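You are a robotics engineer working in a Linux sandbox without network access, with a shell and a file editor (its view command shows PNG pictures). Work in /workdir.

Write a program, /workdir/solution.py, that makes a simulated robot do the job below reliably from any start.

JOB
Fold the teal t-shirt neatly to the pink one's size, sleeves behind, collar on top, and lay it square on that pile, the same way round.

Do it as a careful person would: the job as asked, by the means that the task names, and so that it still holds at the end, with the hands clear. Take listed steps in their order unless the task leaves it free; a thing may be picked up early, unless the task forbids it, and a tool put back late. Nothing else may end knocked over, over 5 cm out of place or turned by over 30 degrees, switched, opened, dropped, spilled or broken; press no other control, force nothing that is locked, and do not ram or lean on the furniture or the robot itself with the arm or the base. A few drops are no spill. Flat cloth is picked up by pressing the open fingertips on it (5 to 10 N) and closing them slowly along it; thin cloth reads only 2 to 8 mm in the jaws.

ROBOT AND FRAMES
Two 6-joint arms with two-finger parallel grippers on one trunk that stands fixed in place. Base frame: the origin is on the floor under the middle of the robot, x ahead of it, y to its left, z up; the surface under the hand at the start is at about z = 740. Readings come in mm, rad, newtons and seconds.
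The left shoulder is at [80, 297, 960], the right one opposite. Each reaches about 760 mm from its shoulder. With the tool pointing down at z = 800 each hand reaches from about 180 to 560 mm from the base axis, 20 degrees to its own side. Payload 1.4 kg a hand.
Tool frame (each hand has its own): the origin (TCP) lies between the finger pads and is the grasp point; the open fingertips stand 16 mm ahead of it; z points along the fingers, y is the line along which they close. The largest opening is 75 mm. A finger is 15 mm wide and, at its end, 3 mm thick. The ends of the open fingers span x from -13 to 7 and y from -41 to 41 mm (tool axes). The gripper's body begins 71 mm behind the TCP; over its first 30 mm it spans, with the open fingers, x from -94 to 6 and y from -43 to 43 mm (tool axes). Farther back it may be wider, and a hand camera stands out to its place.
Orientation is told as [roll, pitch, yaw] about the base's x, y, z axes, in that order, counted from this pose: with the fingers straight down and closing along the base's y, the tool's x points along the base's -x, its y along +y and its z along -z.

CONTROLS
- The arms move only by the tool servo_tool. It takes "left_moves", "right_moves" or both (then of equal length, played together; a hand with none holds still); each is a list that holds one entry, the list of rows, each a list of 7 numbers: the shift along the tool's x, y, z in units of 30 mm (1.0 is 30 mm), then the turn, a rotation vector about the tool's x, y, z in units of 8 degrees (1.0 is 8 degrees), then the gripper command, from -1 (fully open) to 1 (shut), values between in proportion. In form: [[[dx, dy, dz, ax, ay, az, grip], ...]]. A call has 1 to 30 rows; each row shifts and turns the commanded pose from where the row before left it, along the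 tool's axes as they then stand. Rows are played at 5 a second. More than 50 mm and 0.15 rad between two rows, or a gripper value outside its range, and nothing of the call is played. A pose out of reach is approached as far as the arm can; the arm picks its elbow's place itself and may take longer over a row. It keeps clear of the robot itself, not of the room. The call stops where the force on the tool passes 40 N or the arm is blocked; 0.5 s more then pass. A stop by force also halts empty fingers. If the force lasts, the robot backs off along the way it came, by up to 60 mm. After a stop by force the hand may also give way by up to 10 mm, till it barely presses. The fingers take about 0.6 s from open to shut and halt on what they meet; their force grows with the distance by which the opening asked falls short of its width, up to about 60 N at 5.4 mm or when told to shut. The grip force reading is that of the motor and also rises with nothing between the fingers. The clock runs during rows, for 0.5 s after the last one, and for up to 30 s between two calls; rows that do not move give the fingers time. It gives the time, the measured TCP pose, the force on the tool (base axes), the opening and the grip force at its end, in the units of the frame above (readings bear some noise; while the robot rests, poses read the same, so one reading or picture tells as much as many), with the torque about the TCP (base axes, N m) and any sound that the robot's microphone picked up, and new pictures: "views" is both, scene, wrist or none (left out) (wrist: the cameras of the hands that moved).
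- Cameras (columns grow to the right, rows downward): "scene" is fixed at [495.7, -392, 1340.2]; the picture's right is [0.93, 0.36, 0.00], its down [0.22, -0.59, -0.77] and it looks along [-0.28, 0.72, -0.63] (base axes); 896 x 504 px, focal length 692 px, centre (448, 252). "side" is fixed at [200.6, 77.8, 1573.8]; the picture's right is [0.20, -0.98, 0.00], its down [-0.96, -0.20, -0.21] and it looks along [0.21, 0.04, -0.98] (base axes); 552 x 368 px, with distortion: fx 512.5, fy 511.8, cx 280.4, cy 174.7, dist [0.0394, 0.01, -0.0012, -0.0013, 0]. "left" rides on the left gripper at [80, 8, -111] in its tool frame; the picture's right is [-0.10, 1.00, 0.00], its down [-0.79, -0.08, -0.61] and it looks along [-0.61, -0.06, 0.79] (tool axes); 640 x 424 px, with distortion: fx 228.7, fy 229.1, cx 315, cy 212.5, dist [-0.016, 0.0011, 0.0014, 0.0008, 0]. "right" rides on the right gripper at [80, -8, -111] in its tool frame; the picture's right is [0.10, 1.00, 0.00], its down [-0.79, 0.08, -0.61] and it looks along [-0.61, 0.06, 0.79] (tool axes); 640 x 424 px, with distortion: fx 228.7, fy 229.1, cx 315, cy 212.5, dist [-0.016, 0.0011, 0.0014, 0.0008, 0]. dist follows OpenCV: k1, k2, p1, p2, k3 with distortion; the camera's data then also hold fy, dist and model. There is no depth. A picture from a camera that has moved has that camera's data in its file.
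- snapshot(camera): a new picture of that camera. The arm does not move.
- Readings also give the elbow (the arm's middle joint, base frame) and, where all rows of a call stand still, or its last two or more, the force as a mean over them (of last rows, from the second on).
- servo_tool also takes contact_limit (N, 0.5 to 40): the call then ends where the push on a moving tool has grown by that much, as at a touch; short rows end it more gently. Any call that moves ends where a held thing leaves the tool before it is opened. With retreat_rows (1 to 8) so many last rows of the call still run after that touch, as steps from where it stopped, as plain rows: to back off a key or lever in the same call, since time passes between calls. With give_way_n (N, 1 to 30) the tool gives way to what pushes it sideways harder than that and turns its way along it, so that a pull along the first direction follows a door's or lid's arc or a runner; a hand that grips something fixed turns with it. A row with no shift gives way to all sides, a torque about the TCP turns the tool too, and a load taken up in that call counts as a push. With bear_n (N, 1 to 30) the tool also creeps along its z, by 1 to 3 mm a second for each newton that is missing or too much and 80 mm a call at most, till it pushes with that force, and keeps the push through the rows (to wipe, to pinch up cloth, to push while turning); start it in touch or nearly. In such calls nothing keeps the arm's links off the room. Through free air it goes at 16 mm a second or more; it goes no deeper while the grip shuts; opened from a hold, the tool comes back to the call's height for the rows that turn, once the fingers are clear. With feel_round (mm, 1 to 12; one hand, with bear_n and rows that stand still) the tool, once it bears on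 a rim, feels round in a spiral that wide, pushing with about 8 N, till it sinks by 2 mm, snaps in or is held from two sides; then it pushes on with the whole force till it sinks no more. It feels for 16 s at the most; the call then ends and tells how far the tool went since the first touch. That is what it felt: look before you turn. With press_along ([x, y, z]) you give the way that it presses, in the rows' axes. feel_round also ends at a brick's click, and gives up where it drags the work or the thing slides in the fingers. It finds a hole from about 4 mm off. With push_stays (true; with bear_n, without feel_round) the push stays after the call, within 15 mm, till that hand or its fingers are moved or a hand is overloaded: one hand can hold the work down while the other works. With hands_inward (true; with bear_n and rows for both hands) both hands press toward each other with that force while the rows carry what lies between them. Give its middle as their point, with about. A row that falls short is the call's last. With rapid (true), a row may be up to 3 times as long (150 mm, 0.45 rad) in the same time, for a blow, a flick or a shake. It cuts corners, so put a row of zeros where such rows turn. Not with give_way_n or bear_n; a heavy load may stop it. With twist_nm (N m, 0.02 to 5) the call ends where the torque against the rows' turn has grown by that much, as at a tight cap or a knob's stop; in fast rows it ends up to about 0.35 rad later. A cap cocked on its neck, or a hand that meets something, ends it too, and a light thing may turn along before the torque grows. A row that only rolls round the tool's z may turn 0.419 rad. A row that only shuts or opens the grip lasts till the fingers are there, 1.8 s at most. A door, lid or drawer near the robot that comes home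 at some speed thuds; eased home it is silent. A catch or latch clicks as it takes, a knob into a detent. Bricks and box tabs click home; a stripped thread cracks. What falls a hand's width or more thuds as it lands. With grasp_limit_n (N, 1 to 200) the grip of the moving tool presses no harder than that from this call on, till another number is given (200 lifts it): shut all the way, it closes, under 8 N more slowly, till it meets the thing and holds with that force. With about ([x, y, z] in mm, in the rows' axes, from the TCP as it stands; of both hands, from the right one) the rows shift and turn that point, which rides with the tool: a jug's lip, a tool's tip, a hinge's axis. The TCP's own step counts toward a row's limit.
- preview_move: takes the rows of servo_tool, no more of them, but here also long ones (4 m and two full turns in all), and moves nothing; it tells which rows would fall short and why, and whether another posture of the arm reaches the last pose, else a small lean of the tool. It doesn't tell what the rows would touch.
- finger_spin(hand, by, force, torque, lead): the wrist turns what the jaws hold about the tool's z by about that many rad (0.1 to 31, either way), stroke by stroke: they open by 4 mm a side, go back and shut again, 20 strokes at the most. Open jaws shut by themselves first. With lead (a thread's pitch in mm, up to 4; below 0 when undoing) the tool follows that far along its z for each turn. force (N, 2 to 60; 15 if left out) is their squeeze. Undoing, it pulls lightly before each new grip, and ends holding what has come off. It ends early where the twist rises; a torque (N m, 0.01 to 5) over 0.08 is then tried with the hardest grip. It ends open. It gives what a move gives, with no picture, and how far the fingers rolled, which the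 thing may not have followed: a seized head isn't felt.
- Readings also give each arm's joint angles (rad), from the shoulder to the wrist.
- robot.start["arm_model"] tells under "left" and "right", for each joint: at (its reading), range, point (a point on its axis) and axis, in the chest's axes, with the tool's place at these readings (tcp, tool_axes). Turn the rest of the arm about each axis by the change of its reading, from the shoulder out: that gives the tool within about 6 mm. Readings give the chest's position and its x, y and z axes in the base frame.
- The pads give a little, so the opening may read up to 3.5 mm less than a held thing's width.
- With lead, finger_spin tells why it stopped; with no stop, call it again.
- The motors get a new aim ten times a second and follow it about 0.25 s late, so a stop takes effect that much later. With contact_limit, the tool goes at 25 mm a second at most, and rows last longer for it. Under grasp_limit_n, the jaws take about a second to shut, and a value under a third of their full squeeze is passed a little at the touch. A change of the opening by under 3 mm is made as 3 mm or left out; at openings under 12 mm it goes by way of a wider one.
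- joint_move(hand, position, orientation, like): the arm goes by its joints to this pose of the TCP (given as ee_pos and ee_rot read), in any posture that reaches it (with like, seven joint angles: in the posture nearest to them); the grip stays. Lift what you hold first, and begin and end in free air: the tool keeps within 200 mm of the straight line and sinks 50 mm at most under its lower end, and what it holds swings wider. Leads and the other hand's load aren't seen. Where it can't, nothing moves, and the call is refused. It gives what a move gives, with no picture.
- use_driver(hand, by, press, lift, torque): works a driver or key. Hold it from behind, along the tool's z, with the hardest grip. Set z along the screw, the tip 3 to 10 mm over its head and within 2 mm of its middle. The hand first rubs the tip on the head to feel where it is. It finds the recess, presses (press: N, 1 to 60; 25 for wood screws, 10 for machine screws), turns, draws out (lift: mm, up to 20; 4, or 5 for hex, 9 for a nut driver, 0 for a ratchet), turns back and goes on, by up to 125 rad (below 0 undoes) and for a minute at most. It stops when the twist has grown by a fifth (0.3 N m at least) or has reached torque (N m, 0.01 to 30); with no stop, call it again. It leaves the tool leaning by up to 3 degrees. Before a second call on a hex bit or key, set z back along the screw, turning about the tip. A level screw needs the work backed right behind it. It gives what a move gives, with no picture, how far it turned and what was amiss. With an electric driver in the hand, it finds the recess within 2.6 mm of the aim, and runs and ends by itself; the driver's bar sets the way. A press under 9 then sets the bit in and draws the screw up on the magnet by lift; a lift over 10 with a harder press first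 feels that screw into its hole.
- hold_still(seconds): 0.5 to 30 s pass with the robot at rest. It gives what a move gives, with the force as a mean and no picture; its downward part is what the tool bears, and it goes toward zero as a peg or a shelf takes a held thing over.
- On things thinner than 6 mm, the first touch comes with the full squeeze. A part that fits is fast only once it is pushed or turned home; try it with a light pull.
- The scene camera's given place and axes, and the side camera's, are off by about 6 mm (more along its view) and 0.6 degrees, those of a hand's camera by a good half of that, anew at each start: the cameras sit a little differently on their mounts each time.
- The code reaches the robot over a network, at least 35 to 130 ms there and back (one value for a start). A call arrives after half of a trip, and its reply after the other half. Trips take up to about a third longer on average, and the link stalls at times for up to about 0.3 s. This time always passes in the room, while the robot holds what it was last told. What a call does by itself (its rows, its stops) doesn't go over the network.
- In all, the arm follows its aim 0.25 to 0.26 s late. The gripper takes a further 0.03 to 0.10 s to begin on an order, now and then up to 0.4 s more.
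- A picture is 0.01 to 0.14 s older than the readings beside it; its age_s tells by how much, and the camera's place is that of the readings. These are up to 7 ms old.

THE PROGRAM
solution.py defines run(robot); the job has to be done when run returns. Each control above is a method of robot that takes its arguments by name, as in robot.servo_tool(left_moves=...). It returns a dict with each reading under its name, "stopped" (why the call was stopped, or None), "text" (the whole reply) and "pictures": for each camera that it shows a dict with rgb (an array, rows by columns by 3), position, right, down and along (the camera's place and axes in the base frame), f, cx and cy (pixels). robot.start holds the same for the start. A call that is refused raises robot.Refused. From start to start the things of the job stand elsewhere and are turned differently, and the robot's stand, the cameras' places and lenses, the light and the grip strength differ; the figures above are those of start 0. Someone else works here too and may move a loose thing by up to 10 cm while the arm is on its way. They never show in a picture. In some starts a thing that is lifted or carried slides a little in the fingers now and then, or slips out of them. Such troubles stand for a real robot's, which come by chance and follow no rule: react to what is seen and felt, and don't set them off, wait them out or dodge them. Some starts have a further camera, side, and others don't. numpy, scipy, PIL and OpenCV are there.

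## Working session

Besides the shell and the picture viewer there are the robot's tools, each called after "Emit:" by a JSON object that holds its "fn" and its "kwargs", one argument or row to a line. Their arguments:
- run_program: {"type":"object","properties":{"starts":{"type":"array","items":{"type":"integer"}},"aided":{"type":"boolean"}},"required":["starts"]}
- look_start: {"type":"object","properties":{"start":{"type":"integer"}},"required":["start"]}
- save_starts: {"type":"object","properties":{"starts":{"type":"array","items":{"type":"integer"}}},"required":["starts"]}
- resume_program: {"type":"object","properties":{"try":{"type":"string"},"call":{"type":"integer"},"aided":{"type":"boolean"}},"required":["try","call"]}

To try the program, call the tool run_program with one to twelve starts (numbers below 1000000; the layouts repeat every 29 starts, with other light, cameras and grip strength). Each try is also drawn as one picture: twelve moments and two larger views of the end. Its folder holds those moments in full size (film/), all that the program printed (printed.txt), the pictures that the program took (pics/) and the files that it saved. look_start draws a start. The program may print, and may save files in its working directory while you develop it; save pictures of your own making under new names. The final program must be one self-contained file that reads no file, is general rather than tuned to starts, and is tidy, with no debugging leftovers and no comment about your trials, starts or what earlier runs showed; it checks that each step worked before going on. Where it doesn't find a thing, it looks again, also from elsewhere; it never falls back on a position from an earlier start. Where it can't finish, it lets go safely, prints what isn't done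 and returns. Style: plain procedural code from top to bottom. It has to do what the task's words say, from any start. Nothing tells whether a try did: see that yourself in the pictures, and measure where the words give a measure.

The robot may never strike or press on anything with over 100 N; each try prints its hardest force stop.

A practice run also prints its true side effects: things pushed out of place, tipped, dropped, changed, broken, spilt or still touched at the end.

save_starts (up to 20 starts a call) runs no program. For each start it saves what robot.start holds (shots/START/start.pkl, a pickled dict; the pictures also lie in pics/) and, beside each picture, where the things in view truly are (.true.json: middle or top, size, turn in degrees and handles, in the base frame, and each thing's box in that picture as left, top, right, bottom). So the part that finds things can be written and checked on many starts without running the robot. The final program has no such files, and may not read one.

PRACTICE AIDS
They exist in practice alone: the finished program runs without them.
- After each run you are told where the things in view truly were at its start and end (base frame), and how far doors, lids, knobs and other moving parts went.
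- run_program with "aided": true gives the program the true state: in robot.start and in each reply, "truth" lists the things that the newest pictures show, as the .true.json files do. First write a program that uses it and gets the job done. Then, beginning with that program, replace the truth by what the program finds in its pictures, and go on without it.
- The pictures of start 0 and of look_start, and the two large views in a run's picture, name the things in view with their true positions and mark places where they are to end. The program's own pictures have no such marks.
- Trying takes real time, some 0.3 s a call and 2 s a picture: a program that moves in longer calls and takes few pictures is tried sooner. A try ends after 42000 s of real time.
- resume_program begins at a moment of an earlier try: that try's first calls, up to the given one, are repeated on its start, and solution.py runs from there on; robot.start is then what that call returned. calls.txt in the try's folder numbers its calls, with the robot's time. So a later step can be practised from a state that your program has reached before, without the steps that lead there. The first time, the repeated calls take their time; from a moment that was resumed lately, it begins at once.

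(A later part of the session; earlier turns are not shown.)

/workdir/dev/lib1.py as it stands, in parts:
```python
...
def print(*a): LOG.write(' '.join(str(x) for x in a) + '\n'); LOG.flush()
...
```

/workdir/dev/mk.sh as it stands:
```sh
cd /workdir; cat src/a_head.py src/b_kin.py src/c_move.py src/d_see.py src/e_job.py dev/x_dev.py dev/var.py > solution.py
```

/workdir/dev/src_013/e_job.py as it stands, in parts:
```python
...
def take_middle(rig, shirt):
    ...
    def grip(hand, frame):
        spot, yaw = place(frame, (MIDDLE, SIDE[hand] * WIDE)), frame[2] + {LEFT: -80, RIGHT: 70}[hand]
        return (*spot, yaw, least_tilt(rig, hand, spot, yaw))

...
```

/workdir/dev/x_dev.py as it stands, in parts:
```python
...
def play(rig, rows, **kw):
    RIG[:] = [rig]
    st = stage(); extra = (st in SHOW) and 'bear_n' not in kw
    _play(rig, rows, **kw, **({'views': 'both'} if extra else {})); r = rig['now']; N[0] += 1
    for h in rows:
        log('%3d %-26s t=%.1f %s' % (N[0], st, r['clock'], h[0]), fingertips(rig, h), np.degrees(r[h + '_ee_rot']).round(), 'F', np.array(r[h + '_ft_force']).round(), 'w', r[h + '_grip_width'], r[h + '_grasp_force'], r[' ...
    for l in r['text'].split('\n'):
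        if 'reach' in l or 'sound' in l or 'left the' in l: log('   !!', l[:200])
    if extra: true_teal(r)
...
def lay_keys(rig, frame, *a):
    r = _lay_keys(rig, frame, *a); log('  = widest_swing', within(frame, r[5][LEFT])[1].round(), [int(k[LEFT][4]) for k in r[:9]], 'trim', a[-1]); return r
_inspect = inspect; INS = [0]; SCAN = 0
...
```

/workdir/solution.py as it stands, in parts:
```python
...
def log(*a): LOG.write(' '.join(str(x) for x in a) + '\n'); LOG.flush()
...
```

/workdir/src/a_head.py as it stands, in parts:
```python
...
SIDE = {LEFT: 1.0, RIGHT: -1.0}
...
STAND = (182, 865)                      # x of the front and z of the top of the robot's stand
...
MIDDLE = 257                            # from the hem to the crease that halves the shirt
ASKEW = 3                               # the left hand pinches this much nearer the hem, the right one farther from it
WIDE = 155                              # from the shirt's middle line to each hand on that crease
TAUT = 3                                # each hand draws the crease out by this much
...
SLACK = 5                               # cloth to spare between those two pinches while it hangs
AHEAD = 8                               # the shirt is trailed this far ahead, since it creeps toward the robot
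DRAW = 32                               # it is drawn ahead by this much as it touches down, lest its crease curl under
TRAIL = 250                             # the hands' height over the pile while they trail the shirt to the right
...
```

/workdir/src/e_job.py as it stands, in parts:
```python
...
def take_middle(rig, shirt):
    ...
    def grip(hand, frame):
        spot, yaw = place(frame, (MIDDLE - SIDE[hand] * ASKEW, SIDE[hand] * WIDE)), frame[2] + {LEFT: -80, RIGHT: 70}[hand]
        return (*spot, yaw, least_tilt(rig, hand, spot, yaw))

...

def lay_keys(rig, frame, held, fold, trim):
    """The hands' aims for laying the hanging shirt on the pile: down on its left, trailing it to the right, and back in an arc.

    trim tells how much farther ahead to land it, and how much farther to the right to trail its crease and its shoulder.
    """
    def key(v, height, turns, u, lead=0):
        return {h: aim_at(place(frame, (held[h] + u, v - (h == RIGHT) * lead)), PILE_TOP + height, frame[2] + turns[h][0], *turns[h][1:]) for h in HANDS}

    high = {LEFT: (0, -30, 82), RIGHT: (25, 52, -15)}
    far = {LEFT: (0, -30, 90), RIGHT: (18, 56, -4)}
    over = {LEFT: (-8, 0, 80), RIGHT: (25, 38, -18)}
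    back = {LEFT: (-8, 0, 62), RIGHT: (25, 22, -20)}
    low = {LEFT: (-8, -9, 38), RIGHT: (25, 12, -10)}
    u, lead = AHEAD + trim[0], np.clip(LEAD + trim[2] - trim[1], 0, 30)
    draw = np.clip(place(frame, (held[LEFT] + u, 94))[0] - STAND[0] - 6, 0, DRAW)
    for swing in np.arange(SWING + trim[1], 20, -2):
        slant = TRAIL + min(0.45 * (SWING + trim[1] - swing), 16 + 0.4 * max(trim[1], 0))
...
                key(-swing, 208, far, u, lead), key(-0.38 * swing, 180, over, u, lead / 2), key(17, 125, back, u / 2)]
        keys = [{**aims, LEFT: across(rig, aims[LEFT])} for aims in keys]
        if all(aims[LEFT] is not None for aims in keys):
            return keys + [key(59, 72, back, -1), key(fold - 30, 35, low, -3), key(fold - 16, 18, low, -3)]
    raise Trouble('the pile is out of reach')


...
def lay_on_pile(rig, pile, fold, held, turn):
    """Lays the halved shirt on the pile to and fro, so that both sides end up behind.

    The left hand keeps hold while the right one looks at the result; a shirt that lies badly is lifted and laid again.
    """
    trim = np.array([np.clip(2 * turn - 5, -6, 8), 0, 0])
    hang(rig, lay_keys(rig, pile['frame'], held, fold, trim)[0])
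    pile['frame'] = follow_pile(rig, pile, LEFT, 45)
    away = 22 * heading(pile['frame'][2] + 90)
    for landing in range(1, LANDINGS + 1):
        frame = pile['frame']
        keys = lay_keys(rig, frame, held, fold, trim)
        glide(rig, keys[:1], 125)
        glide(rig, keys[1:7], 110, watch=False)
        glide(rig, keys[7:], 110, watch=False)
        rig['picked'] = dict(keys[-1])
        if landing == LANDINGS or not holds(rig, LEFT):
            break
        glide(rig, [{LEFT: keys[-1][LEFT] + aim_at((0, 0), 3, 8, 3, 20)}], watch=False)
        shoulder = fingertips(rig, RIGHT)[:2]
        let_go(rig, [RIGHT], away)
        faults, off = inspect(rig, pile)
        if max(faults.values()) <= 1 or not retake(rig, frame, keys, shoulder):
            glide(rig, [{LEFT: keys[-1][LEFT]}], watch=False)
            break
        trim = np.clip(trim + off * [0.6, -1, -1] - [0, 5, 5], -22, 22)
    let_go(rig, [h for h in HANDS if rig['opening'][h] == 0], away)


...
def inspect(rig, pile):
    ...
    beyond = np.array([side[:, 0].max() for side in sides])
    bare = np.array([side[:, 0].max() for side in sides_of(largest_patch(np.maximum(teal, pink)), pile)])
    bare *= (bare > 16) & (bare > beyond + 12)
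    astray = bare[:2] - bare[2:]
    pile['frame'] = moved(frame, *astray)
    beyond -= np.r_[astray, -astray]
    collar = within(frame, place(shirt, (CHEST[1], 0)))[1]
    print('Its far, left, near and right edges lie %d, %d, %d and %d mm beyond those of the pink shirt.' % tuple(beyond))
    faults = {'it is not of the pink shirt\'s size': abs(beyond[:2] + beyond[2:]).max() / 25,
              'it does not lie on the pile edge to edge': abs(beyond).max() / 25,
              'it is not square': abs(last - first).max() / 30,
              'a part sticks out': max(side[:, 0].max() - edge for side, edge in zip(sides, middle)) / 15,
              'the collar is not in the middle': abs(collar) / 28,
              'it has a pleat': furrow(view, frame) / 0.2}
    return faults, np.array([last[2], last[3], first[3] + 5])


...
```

```bash
cd /workdir; cat > dev/sizes.py <<'E'
import glob,re,sys,numpy as np
np.set_printoptions(precision=1,suppress=True)
for b in sys.argv[1:]:
    A=[];F=[]
    for d in sorted(glob.glob(f'/workdir/runs/{b}_start*')):
        L=[[int(x) for x in re.findall(r'-?\d+',l)][:4] for l in open(d+'/printed.txt') if l.startswith('Its')]
        t=open(d+'/log.txt').read()
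        if not L or 'inspect end' not in t: continue
        n=len(re.findall('widest',t))-1
        fh=re.findall(r'find_halved \(array\(\[(.*?)\]\), array\(\[(.*?)\]',t)[-1]; nk=float(fh[1].split(',')[2])-float(fh[0].split(',')[2])
        sw=re.findall(r'widest_swing (\S+)',t)[0]; w=re.findall(r"'width': np.float64\((.{5})",t)[0]
        print(b,d.split('start')[1],'n',n,'sw',sw,'w',w,'nk %.1f'%nk,L,'len %d wid %d'%(L[-1][0]+L[-1][2],L[-1][1]+L[-1][3]),'pleat',[x.split(',')[-1] for x in re.findall(r'inspect \w+ \[(.*?)\]',t)])
        if n==1: A.append(L[-1]); F.append(L[0])
    A=np.array(A); F=np.array(F)
    if len(A): print(b,'single landings: first',F.mean(0),'end',A.mean(0),A.std(0),'len',(A[:,0]+A[:,2]).mean().round(),(A[:,0]+A[:,2]).std().round(),'wid',(A[:,1]+A[:,3]).mean().round(),(A[:,1]+A[:,3]).std().round())
E
python3 dev/sizes.py 034 035 040; diff runs/034_start149/solution.py runs/035_start150/solution.py | grep '^[<>]' | cut -c1-170 | head -70
```

```text
034 145 n 1 sw -84.0 w 212.2 nk 1.8 [[19, 9, -9, -6], [19, 13, -9, -5]] len 10 wid 8 pleat [' 0.2', ' 0.11']
034 146 n 1 sw -56.0 w 212.2 nk 0.6 [[12, 1, 9, -5], [10, 6, 8, -3]] len 18 wid 3 pleat [' 0.12', ' 0.14']
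034 148 n 1 sw -84.0 w 214.0 nk 2.7 [[4, 3, 1, 9], [2, 6, 3, 10]] len 5 wid 16 pleat [' 0.14', ' 0.42']
034 149 n 1 sw -84.0 w 213.1 nk 1.9 [[3, 2, 0, -4], [2, 9, 1, -1]] len 3 wid 8 pleat [' 0.14', ' 0.15']
034 152 n 1 sw -84.0 w 212.2 nk 0.9 [[9, 6, -1, -9], [9, 13, -1, -9]] len 8 wid 4 pleat [' 0.28', ' 0.2']
034 155 n 1 sw -84.0 w 218.6 nk 2.9 [[4, 2, 5, -7], [4, 5, 4, -6]] len 8 wid -1 pleat [' 0.25', ' 0.36']
034 158 n 1 sw -84.0 w 213.5 nk 1.8 [[6, 0, 10, -1], [7, 1, 8, 0]] len 15 wid 1 pleat [' 0.25', ' 0.18']
034 161 n 1 sw -80.0 w 212.3 nk 0.8 [[8, 11, 0, 1], [10, 16, 0, 1]] len 10 wid 17 pleat [' 0.38', ' 0.3']
034 165 n 1 sw -66.0 w 211.3 nk 0.3 [[14, 2, 3, -1], [12, 4, 6, 0]] len 18 wid 4 pleat [' 0.14', ' 0.11']
034 166 n 1 sw -76.0 w 214.8 nk 0.3 [[12, 3, -3, 0], [10, 3, -2, 0]] len 8 wid 3 pleat [' 0.66', ' 0.3']
034 170 n 1 sw -84.0 w 213.7 nk 2.7 [[4, 2, 6, -12], [2, 4, 7, -11]] len 9 wid -7 pleat [' 0.16', ' 0.48']
034 173 n 1 sw -84.0 w 210.0 nk 1.8 [[0, 0, 19, 9], [-3, 5, 17, 11]] len 14 wid 16 pleat [' 0.16', ' 0.33']
034 single landings: first [ 7.9  3.4  3.3 -2.2] end [ 7.   7.1  3.5 -1.1] [5.7 4.4 6.2 6.3] len 10.0 5.0 wid 6.0 7.0
035 147 n 3 sw -53.0 w 211.5 nk 1.1 [[39, 2, -7, -14], [34, -1, -5, -11], [23, 4, -3, -18]] len 20 wid -14 pleat [' 0.07', ' 0.07', ' 0.1']
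035 150 n 1 sw -87.0 w 212.6 nk 1.5 [[16, 13, -5, -2], [16, 10, -3, -1]] len 13 wid 9 pleat [' 0.16', ' 0.15']
035 151 n 3 sw -87.0 w 212.6 nk 2.7 [[-12, 0, 12, -6], [-10, 0, 11, 13], [-9, 1, 9, 12]] len 0 wid 13 pleat [' 1.64', ' 3.21', ' 1.98']
035 153 n 3 sw -87.0 w 210.1 nk 1.7 [[5, 7, -4, -9], [9, 11, -3, 6], [0, 6, 11, 16]] len 11 wid 22 pleat [' 1.8', ' 2.54', ' 0.18']
035 154 n 1 sw -87.0 w 213.3 nk 6.1 [[-5, 1, 21, -1], [-6, 2, 19, 2]] len 13 wid 4 pleat [' 0.33', ' 0.12']
035 156 n 1 sw -87.0 w 210.7 nk 1.4 [[22, 6, -1, -9], [22, 10, 0, -4]] len 22 wid 6 pleat [' 0.1', ' 0.1']
035 157 n 1 sw -87.0 w 210.1 nk 1.1 [[14, 7, -1, 3], [12, 11, 0, 6]] len 12 wid 17 pleat [' 0.32', ' 0.14']
035 159 n 1 sw -87.0 w 214.9 nk 0.5 [[6, -4, 11, 8], [7, 1, 2, 10]] len 9 wid 11 pleat [' 0.26', ' 0.63']
035 160 n 1 sw -87.0 w 211.3 nk 0.8 [[10, 10, 0, -7], [8, 13, 5, -5]] len 13 wid 8 pleat [' 0.11', ' 0.16']
035 162 n 1 sw -87.0 w 211.7 nk 4.4 [[13, 1, -5, 1], [10, 5, -1, 1]] len 9 wid 6 pleat [' 0.39', ' 0.31']
035 163 n 1 sw -87.0 w 211.6 nk 1.8 [[0, 0, 10, 3], [0, 1, 9, 3]] len 9 wid 4 pleat [' 0.34', ' 0.58']
035 181 n 1 sw -85.0 w 214.4 nk 1.5 [[15, 6, -5, -5], [15, 8, -3, -5]] len 12 wid 3 pleat [' 0.14', ' 0.14']
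035 single landings: first [10.1  4.4  2.8 -1. ] end [9.3 6.8 3.1 0.8] [8.  4.4 6.7 4.8] len 12.0 4.0 wid 8.0 4.0
040 194 n 1 sw -63.0 w 211.1 nk 1.9 [[16, -4, -4, -1], [14, -2, 0, 2]] len 14 wid 0 pleat [' 0.32', ' 0.33']
040 198 n 1 sw -87.0 w 210.4 nk 1.3 [[6, 8, 2, 10], [4, 8, 6, 8]] len 10 wid 16 pleat [' 0.18', ' 0.16']
040 200 n 1 sw -87.0 w 215.4 nk 2.2 [[15, -3, -4, 8], [14, 6, 4, 9]] len 18 wid 15 pleat [' 0.93', ' 0.4']
040 204 n 2 sw -59.0 w 214.1 nk 1.1 [[12, 0, -1, -10], [6, 5, 0, 15], [6, 11, 2, 17]] len 8 wid 28 pleat [' 2.12', ' 0.29', ' 0.2']
040 209 n 2 sw -87.0 w 215.0 nk 2.7 [[4, 6, -1, 0], [4, 3, 0, 15], [4, 4, 1, 13]] len 5 wid 17 pleat [' 3.17', ' 0.14', ' 0.12']
040 215 n 1 sw -87.0 w 210.2 nk -0.1 [[5, 3, 1, 14], [3, 13, 2, 19]] len 5 wid 32 pleat [' 0.63', ' 0.26']
040 single landings: first [10.5  1.  -1.2  7.8] end [8.8 6.2 3.  9.5] [5.3 5.4 2.2 6.1] len 12.0 5.0 wid 16.0 11.0
< ERROR_SIZES = np.array([2, 1, 1.5, 2.5, 1.5, 2.5, 15, 10, 4, 4, 3, 6])
< VIEW_NOISE = np.array([0.5, 0.5, 0.5, 2.3, 2.3, 2.3])
> ERROR_SIZES = np.array([2, 1, 1.5, 2.5, 1.5, 2.5, 15, 10, 4, 4, 3, 6])   # of six joints, the arm's place and its camera's
> VIEW_NOISE = np.array([0.5, 0.5, 0.5, 2.3, 2.3, 2.3])                    # of a camera's turn and place as one picture tells them
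> 
< MIDDLE = 257
< WIDE = 155
< EDGE = 3
< SHOULDER = 27
< OUTSET = 8
< SLACK = 5
< AHEAD = 6
< LEAD = 12
< ALLOWED = (1.0, 1.0, None)
< NARROWER = 8
< TAUT = 3
< SWING = 84
< TRAIL = 250
< AZ = -30
< FURROW = 0.2
< SPEED = 110
> MIDDLE = 257                            # from the hem to the crease that halves the shirt
> WIDE = 155                              # from the shirt's middle line to each hand on that crease
> TAUT = 3                                # each hand draws the crease out by this much
> BULGE = 4                               # a side fold bulges out over its fold line by this much
> CORNER = (3, 8)                         # the left hand's pinch, from where the left fold line meets the crease
> SHOULDER = 27                           # the right hand's pinch lies this far short of the neck
> SLACK = 5                               # cloth to spare between those two pinches while it hangs
> AHEAD = 6                               # the shirt is landed this far ahead, since it creeps toward the robot
> TRAIL = 250                             # the hands' height over the pile while they trail the shirt to the right
> SWING = 87                              # how far to the right of the pile's middle they trail it
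> LEAD = 12                               # and how much farther the right hand goes
> LANDINGS = 3                            # how often the shirt is laid on the pile at the most
<     """The pink shirt's frame, size and outline; it is looked for first about the given middle."""
>     """The pink shirt's frame, size and outline, and from where it was seen; it is looked for first about the given middle."""
<             return dict(frame=frame, length=length, width=widths.max(), model=model)
>             return dict(frame=frame, length=length, width=widths.max(), model=model, viewpoint=rig['aim'][RIGHT])
< def follow_pile(rig, pile):
<     """The pile's frame as it is now: the left hand's camera sees a part of it past the hanging shirt."""
<     view = look(rig, LEFT)
<     view['free'] &= ~view['teal']
> def follow_pile(rig, pile, hand, leeway):
>     """The pile's frame; a new one if the part of it that this hand's camera sees has moved by more than the leeway."""
>     view = look(rig, hand)
>     view['free'] &= ~grown(view['teal'], 5)
<     frame, _, met = max(fits, key=lambda fit: fit[2])
<     return frame if met > 0.6 and np.linalg.norm(frame[:2] - pile['frame'][:2]) > 25 else pile['frame']
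>     frame, _, best = max(fits, key=lambda fit: fit[2])
>     stayed = any(met > 0.5 and np.linalg.norm(near[:2] - pile['frame'][:2]) < leeway for near, _, met in fits)
>     return pile['frame'] if stayed or best < 0.8 or len(rim[0]) < 120 else frame
<         corner = place(crease, (EDGE, fold + OUTSET))
>         corner = place(crease, np.add((0, fold), CORNER))
<     start = EDGE - within(crease, neck)[0] / 2
>     start = CORNER[0] - within(crease, neck)[0] / 2
<     high = {LEFT: (0, AZ, 82), RIGHT: (25, 52, -15)}
<     far = {LEFT: (0, AZ, 90), RIGHT: (18, 56, -4)}
>     high = {LEFT: (0, -30, 82), RIGHT: (25, 52, -15)}
>     far = {LEFT: (0, -30, 90), RIGHT: (18, 56, -4)}
<         keys = [key(135, 400, high, u), key(135, 370, high, u), key(97, 313, high, u), key(60, TRAIL + 15, high, u), key(10, TRAIL, high, u),
<                 key(-swing, slant, far, u, lead), key(-swing, 208, far, u, lead), key(-0.36 * swing, 180, over, u, lead / 2), key(20, 125, back, u / 2)]
>         keys = [key(132, 400, high, u), key(132, 370, high, u), key(94, 313, high, u), key(57, TRAIL + 15, high, u), key(7, TRAIL, high, u),
>                 key(-swing, slant, far, u, lead), key(-swing, 208, far, u, lead), key(-0.38 * swing, 180, over, u, lead / 2), key(17, 125, back, u / 2)]
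<             return keys + [key(62, 72, back, -1), key(fold - 27, 35, low, -3), key(fold - 13, 18, low, -3)]
>             return keys + [key(59, 72, back, -1), key(fold - 30, 35, low, -3), key(fold - 16, 18, low, -3)]
<     frame = pile['frame'] = follow_pile(rig, pile)
<     away = 22 * heading(frame[2] + 90)
<     for allowed in ALLOWED:
>     pile['frame'] = follow_pile(rig, pile, LEFT, 45)
>     away = 22 * heading(pile['frame'][2] + 90)
>     for landing in range(1, LANDINGS + 1):
```

```bash
cd /workdir; cat > dev/rel.py <<'E'
import glob,re,sys,numpy as np
for b in sys.argv[1:]:
    for d in sorted(glob.glob(f'/workdir/runs/{b}_start*')):
        t=open(d+'/log.txt').read()
        W=re.findall(r'widest_swing (\S+) .*trim (\[.*?\])',t)[1:]; I=re.findall(r'inspect (\w+) \[(.*?)\] (\[.*?\])',t)
        if len(W)<2: continue
        print(b,d.split('start')[1],' | '.join('sw %s trim %s -> %s pl %s'%(w[0][:3],' '.join('%3.0f'%float(x) for x in w[1][1:-1].split()),' '.join('%3.0f'%float(x) for x in i[2][1:-1].split()),i[1].split(',')[-1]) for w,i in zip(W,I)))
E
python3 dev/rel.py 032 033 035 040; grep -n "trim = np.clip\|for step in ((" runs/03[23]_start1[01][09]/solution.py | cut -c1-170
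```

```text
032 100 sw -78 trim   0   0   0 ->  -4 -22  -8 pl  0.12 | sw -78 trim  -2  20   8 ->  -4 -15 -18 pl  0.08
032 101 sw -84 trim   0   0   0 ->  -4 -13  -1 pl  3.34 | sw -97 trim  -2  13   1 ->  -9   4   6 pl  0.8
032 106 sw -84 trim   0   0   0 ->  10  10  12 pl  0.34 | sw -74 trim   6 -10 -12 ->   9  15   3 pl  0.2
032 107 sw -64 trim   0   0   0 -> -16 -26 -20 pl  0.12 | sw -68 trim -10  20  20 ->  -9   1 -11 pl  0.14
032 109 sw -64 trim   0   0   0 ->  14 -14  -4 pl  0.33 | sw -66 trim   9  14   4 ->  -7   3  -0 pl  0.56
032 114 sw -76 trim   0   0   0 ->  -3 -20 -11 pl  0.18 | sw -78 trim  -2  20  11 -> -11  -0  -3 pl  0.6
032 88 sw -58 trim   0   0   0 ->  15  -6 -12 pl  0.7 | sw -62 trim   9   6  12 ->  17  24  12 pl  0.54
032 92 sw -84 trim   0   0   0 ->  -8   9   7 pl  0.69 | sw -75 trim  -5  -9  -7 -> -13  13  11 pl  0.46
032 96 sw -84 trim   0   0   0 ->  -9 -14  -5 pl  0.2 | sw -98 trim  -5  14   5 -> -11  18   4 pl  0.22
032 99 sw -84 trim   0   0   0 ->  -4  -1   3 pl  0.67 | sw -85 trim  -2   1  -3 ->  -4  13  13 pl  0.18
033 117 sw -56 trim   0   0   0 ->  10  -5  -3 pl  2.87 | sw -56 trim   6  -0  -2 ->   4   5   3 pl  2.42 | sw -60 trim   8 -10 -10 ->  14   2   7 pl  0.6
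033 119 sw -84 trim   0   0   0 ->   6 -11  -1 pl  4.57 | sw -90 trim   3   6  -4 ->   4  20  -4 pl  4.86 | sw -65 trim   6 -20  -4 ->  12  22   8 pl  5.03
033 123 sw -84 trim   0   0   0 ->   2   1  -0 pl  0.72 | sw -78 trim   1  -6  -5 ->   4  17   6 pl  0.25 | sw -62 trim   4 -22 -16 ->  -0  13   6 pl  0.2
033 128 sw -84 trim   0   0   0 ->   6  -1  -1 pl  1.13 | sw -80 trim   4  -4  -4 ->  -2  -1   3 pl  0.22
033 129 sw -78 trim   0   0   0 ->  30 -12  -1 pl  3.21 | sw -65 trim  18   7  -4 ->   8  -2  -7 pl  3.81 | sw -64 trim  22   4  -2 ->   5  18   7 pl  3.32
033 136 sw -58 trim   0   0   0 ->  -5  -1   4 pl  0.92 | sw -60 trim  -3  -4  -9 ->  -8  13   4 pl  0.94 | sw -62 trim  -8 -22 -17 ->   1   2  -1 pl  0.21
033 138 sw -58 trim   0   0   0 ->  -5   0  -7 pl  4.56 | sw -61 trim  -3  -5   2 ->   4  12   1 pl  0.46
033 141 sw -84 trim   0   0   0 ->  18 -19  -3 pl  1.62 | sw -76 trim  10  14  -2 ->  -8   1   2 pl  1.59 | sw -82 trim   6   8  -8 ->   5   3   4 pl  2.72
035 147 sw -53 trim   0   0   0 -> -19 -20 -10 pl  0.07 | sw -48 trim -11  15   5 -> -13 -12  -9 pl  0.07 | sw -43 trim -19  22   8 ->  -5 -18 -17 pl  0.1
035 151 sw -87 trim   0   0   0 ->  13  -7  -1 pl  1.64 | sw -89 trim   8   2  -4 ->   6  13   5 pl  3.21 | sw -72 trim  11 -15 -14 ->   2  12   5 pl  1.98
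035 153 sw -87 trim   0   0   0 -> -12  -9  -5 pl  1.8 | sw -91 trim  -8   4  -0 ->  -4   6   1 pl  2.54 | sw -80 trim -10  -7  -7 ->  12  16  11 pl  0.18
040 204 sw -59 trim   1   0   0 ->  -7 -10 -11 pl  2.12 | sw -58 trim  -3   5   6 ->  -2  15   5 pl  0.29
040 209 sw -87 trim  -2   0   0 -> -10   0  -3 pl  3.17 | sw -82 trim  -8  -5  -2 ->   0  15   8 pl  0.14
runs/032_start100/solution.py:546:    for step in ((0, 0), (70, 60), (20, -90)):
runs/032_start100/solution.py:594:    for step in ((0, 0), (110, -110), (0, -280)):
runs/032_start100/solution.py:632:    for step in ((-20, -20), (-20, -90), (40, 40)):
runs/032_start100/solution.py:813:        trim = np.clip(trim + off * [0.6, -1, -1], -20, 20)
runs/032_start109/solution.py:546:    for step in ((0, 0), (70, 60), (20, -90)):
runs/032_start109/solution.py:594:    for step in ((0, 0), (110, -110), (0, -280)):
runs/032_start109/solution.py:632:    for step in ((-20, -20), (-20, -90), (40, 40)):
runs/032_start109/solution.py:813:        trim = np.clip(trim + off * [0.6, -1, -1], -20, 20)
runs/033_start119/solution.py:544:    for step in ((0, 0), (70, 60), (20, -90)):
runs/033_start119/solution.py:592:    for step in ((0, 0), (110, -110), (0, -280)):
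runs/033_start119/solution.py:630:    for step in ((-20, -20), (-20, -90), (40, 40)):
runs/033_start119/solution.py:777:    for step in ((2, 18), (-4, 10)):
runs/033_start119/solution.py:812:        trim = np.clip(trim + off * [0.6, -1, -1] - [0, 5, 5], -22, 22)
```

```bash
cd /workdir; cp -r src dev/src_040; python3 - <<'E'
p='src/a_head.py'; s=open(p).read()
s=s.replace("ASKEW = 3                               # the left hand pinches this much nearer the hem, the right one farther from it\n","")
s=s.replace("AHEAD = 8                               # the shirt is trailed","AHEAD = 5                               # the shirt is trailed")
s=s.replace("# it is drawn ahead by this much as it touches down, lest its crease curl under","# after a pleat it is drawn ahead by this much as it touches down, lest its crease curl under")
s=s.replace("LANDINGS = 3 ","LANDINGS = 4 ")
open(p,'w').write(s)
p='src/e_job.py'; s=open(p).read()
s=s.replace("(MIDDLE - SIDE[hand] * ASKEW, SIDE[hand] * WIDE)","(MIDDLE, SIDE[hand] * WIDE)")
s=s.replace("def lay_keys(rig, frame, held, fold, trim):","def lay_keys(rig, frame, held, fold, trim, draw=0):")
s=s.replace("""    trim tells how much farther ahead to land it, and how much farther to the right to trail its crease and its shoulder.
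""","""    trim tells how much farther ahead to land it, and how much farther to the right to trail its crease and its shoulder;
    draw, how far to draw it ahead as it touches down, if the robot's stand leaves room for that.
""")
s=s.replace("- STAND[0] - 6, 0, DRAW)","- STAND[0] - 6, 0, draw)")
s=s.replace("    trim = np.array([np.clip(2 * turn - 5, -6, 8), 0, 0])\n","    trim, draw = np.array([np.clip(2 * turn - 7, -6, 8), 0, 0]), 0\n")
s=s.replace("        keys = lay_keys(rig, frame, held, fold, trim)\n","        keys = lay_keys(rig, frame, held, fold, trim, draw)\n")
s=s.replace("""        trim = np.clip(trim + off * [0.6, -1, -1] - [0, 5, 5], -22, 22)
""","""        if faults.get('it has a pleat', 0) > 1:
            off, draw = off + [10, 10, 0], DRAW
        trim = np.clip(trim + off * [0.6, -1, -1] - [0, 8, 8], -22, 22)
""")
s=s.replace("""    faults = {'it is not of the pink shirt\\'s size': abs(beyond[:2] + beyond[2:]).max() / 25,
""","""    edges = (first + middle + last) / 3
    faults = {'it is not of the pink shirt\\'s size': abs(edges[:2] + edges[2:]).max() / 25,
""")
open(p,'w').write(s)
p='dev/x_dev.py'; s=open(p).read()
s=s.replace("'trim', a[-1])","'draw', a[3:], 'trim', a[2])")
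s=s.replace("r['stopped'] or '')","r['stopped'] or '', 'wall %.0f' % (time.time() - T0))")
open(p,'w').write(s)
E
diff -r dev/src_035 src
```

```text
diff -r dev/src_035/a_head.py src/a_head.py
24a25
> STAND = (182, 865)                      # x of the front and z of the top of the robot's stand
53c54
< CORNER = (3, 8)                         # the left hand's pinch, from where the left fold line meets the crease
---
> CORNER = 8                              # the left hand pinches the crease this far outside the left fold line
56c57,58
< AHEAD = 6                               # the shirt is landed this far ahead, since it creeps toward the robot
---
> AHEAD = 5                               # the shirt is trailed this far ahead, since it creeps toward the robot
> DRAW = 32                               # after a pleat it is drawn ahead by this much as it touches down, lest its crease curl under
60c62
< LANDINGS = 3                            # how often the shirt is laid on the pile at the most
---
> LANDINGS = 4                            # how often the shirt is laid on the pile at the most
diff -r dev/src_035/b_kin.py src/b_kin.py
67c67
<     stand = np.maximum(points[..., 0] - 182, points[..., 2] - 865) - [8, 31, 31, 23, 23]
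---
>     stand = np.maximum(points[..., 0] - STAND[0], points[..., 2] - STAND[1]) - [8, 31, 31, 23, 23]
diff -r dev/src_035/e_job.py src/e_job.py
183c183
<     Returns where they hold it, as u from the middle of its length.
---
>     Returns where they hold it, as u from the middle of its length, and how far the line between them is turned from the crease's normal.
185c185
<     for _ in range(4):
---
>     for inward, least in ((3, 2.5), (7, 2.5), (10, 1.2), (14, 1.2)):
187,188c187,188
<         corner = place(crease, np.add((0, fold), CORNER))
<         if pinch(rig, {LEFT: (*corner, crease[2] - 8, 4)}):
---
>         corner = place(crease, (inward, fold + CORNER))
>         if pinch(rig, {LEFT: (*corner, crease[2] - 8, 4)}, least):
192d191
<     start = CORNER[0] - within(crease, neck)[0] / 2
207c206,208
<             return {LEFT: start, RIGHT: start + np.linalg.norm(spot - corner) - SLACK}
---
>             along, aside = within((*corner, crease[2]), spot)
>             start = (inward - along - short) / 2
>             return {LEFT: start, RIGHT: start + np.hypot(along, aside) - SLACK}, np.degrees(np.arctan2(aside, along))
220c221
< def lay_keys(rig, frame, held, fold, trim):
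---
> def lay_keys(rig, frame, held, fold, trim, draw=0):
223c224,225
<     trim tells how much farther ahead to land it, and how much farther to the right to trail its crease and its shoulder.
---
>     trim tells how much farther ahead to land it, and how much farther to the right to trail its crease and its shoulder;
>     draw, how far to draw it ahead as it touches down, if the robot's stand leaves room for that.
233a236
>     draw = np.clip(place(frame, (held[LEFT] + u, 94))[0] - STAND[0] - 6, 0, draw)
235,237c238,241
<         slant = TRAIL + min(0.45 * (SWING + trim[1] - swing), 16)
<         keys = [key(132, 400, high, u), key(132, 370, high, u), key(94, 313, high, u), key(57, TRAIL + 15, high, u), key(7, TRAIL, high, u),
<                 key(-swing, slant, far, u, lead), key(-swing, 208, far, u, lead), key(-0.38 * swing, 180, over, u, lead / 2), key(17, 125, back, u / 2)]
---
>         slant = TRAIL + min(0.45 * (SWING + trim[1] - swing), 16 + 0.4 * max(trim[1], 0))
>         keys = [key(132, 400, high, u - draw), key(132, 370, high, u - draw), key(94, 313, high, u - draw),
>                 key(57, TRAIL + 15, high, u - 0.3 * draw), key(7, TRAIL, high, u), key(-swing, slant, far, u, lead),
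>                 key(-swing, 208, far, u, lead), key(-0.38 * swing, 180, over, u, lead / 2), key(17, 125, back, u / 2)]
268c272
< def lay_on_pile(rig, held, pile, fold):
---
> def lay_on_pile(rig, pile, fold, held, turn):
273c277
<     trim = np.zeros(3)
---
>     trim, draw = np.array([np.clip(2 * turn - 7, -6, 8), 0, 0]), 0
279c283
<         keys = lay_keys(rig, frame, held, fold, trim)
---
>         keys = lay_keys(rig, frame, held, fold, trim, draw)
293c297,299
<         trim = np.clip(trim + off * [0.6, -1, -1] - [0, 5, 5], -22, 22)
---
>         if faults.get('it has a pleat', 0) > 1:
>             off, draw = off + [10, 10, 0], DRAW
>         trim = np.clip(trim + off * [0.6, -1, -1] - [0, 8, 8], -22, 22)
344c350,351
<     faults = {'it is not of the pink shirt\'s size': abs(beyond[:2] + beyond[2:]).max() / 25,
---
>     edges = (first + middle + last) / 3
>     faults = {'it is not of the pink shirt\'s size': abs(edges[:2] + edges[2:]).max() / 25,
368c375
<             lay_on_pile(rig, take_side(rig, crease, fold), pile, fold)
---
>             lay_on_pile(rig, pile, fold, *take_side(rig, crease, fold))
```

```bash
cd /workdir; ls; ls dev src; wc src/*.py; cat dev/mk.sh; cat dev/dryall.sh
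```

```text
dev
pics
runs
shots
solution.py
src
start0
summ.py
dev:
base.py
clear.py
coll.py
collfit.py
collfit2.py
dry.py
dry2.py
dry3.py
dryall.sh
e1.py
e2.py
e3.py
e4.py
e5.py
fin.py
fx.py
half.py
hang.py
hm.py
j1.py
j3.py
j4.py
jd.pkl
kin.py
land.py
lib1.py
lv.py
m2.py
mid.py
mk.sh
mkf.sh
mkl.sh
mkm.sh
mkstate.py
mkstate2.py
mont.py
multi.py
off.py
pin.py
pt.py
rel.py
s1.py
sizes.py
solution_018.py
solution_035dev.py
src_010
src_011
src_012
src_013
src_014
src_016
src_017
src_017b
src_018
src_020
src_029
src_031
src_033
src_034
src_035
src_040
t1.py
t10.py
t2.py
t3.py
t4.py
t5.py
t6.py
t7.py
t8.py
t9.py
top.py
topp.py
topv.py
trk.py
tv.py
tv2.py
tv3.py
var.py
vis.py
x_cal.py
x_dev.py
x_exp.py
x_fix.py
x_land.py
x_lib.py
x_multi.py
x_state.py
x_state2.py
x_ways.py

src:
a_head.py
b_kin.py
c_move.py
d_see.py
e_job.py
   62   761  4491 src/a_head.py
  146   995  7305 src/b_kin.py
   93   521  4005 src/c_move.py
  219  1322 10633 src/d_see.py
  400  2787 20358 src/e_job.py
  920  6386 46792 total
cd /workdir; cat src/a_head.py src/b_kin.py src/c_move.py src/d_see.py src/e_job.py dev/x_dev.py dev/var.py > solution.py
for s in "$@"; do (mkdir -p /tmp/dry/d$s; cd /tmp/dry/d$s; python3 /workdir/dev/dry3.py $s 2>&1 | grep '<<<\|Not\|Error' | cut -c1-150; echo $s $(grep widest log.txt | tail -1)) > /tmp/dry/o$s.txt & 
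while [ $(jobs -r | wc -l) -ge 8 ]; do sleep 1; done; done; wait; for s in "$@"; do cat /tmp/dry/o$s.txt; done
```

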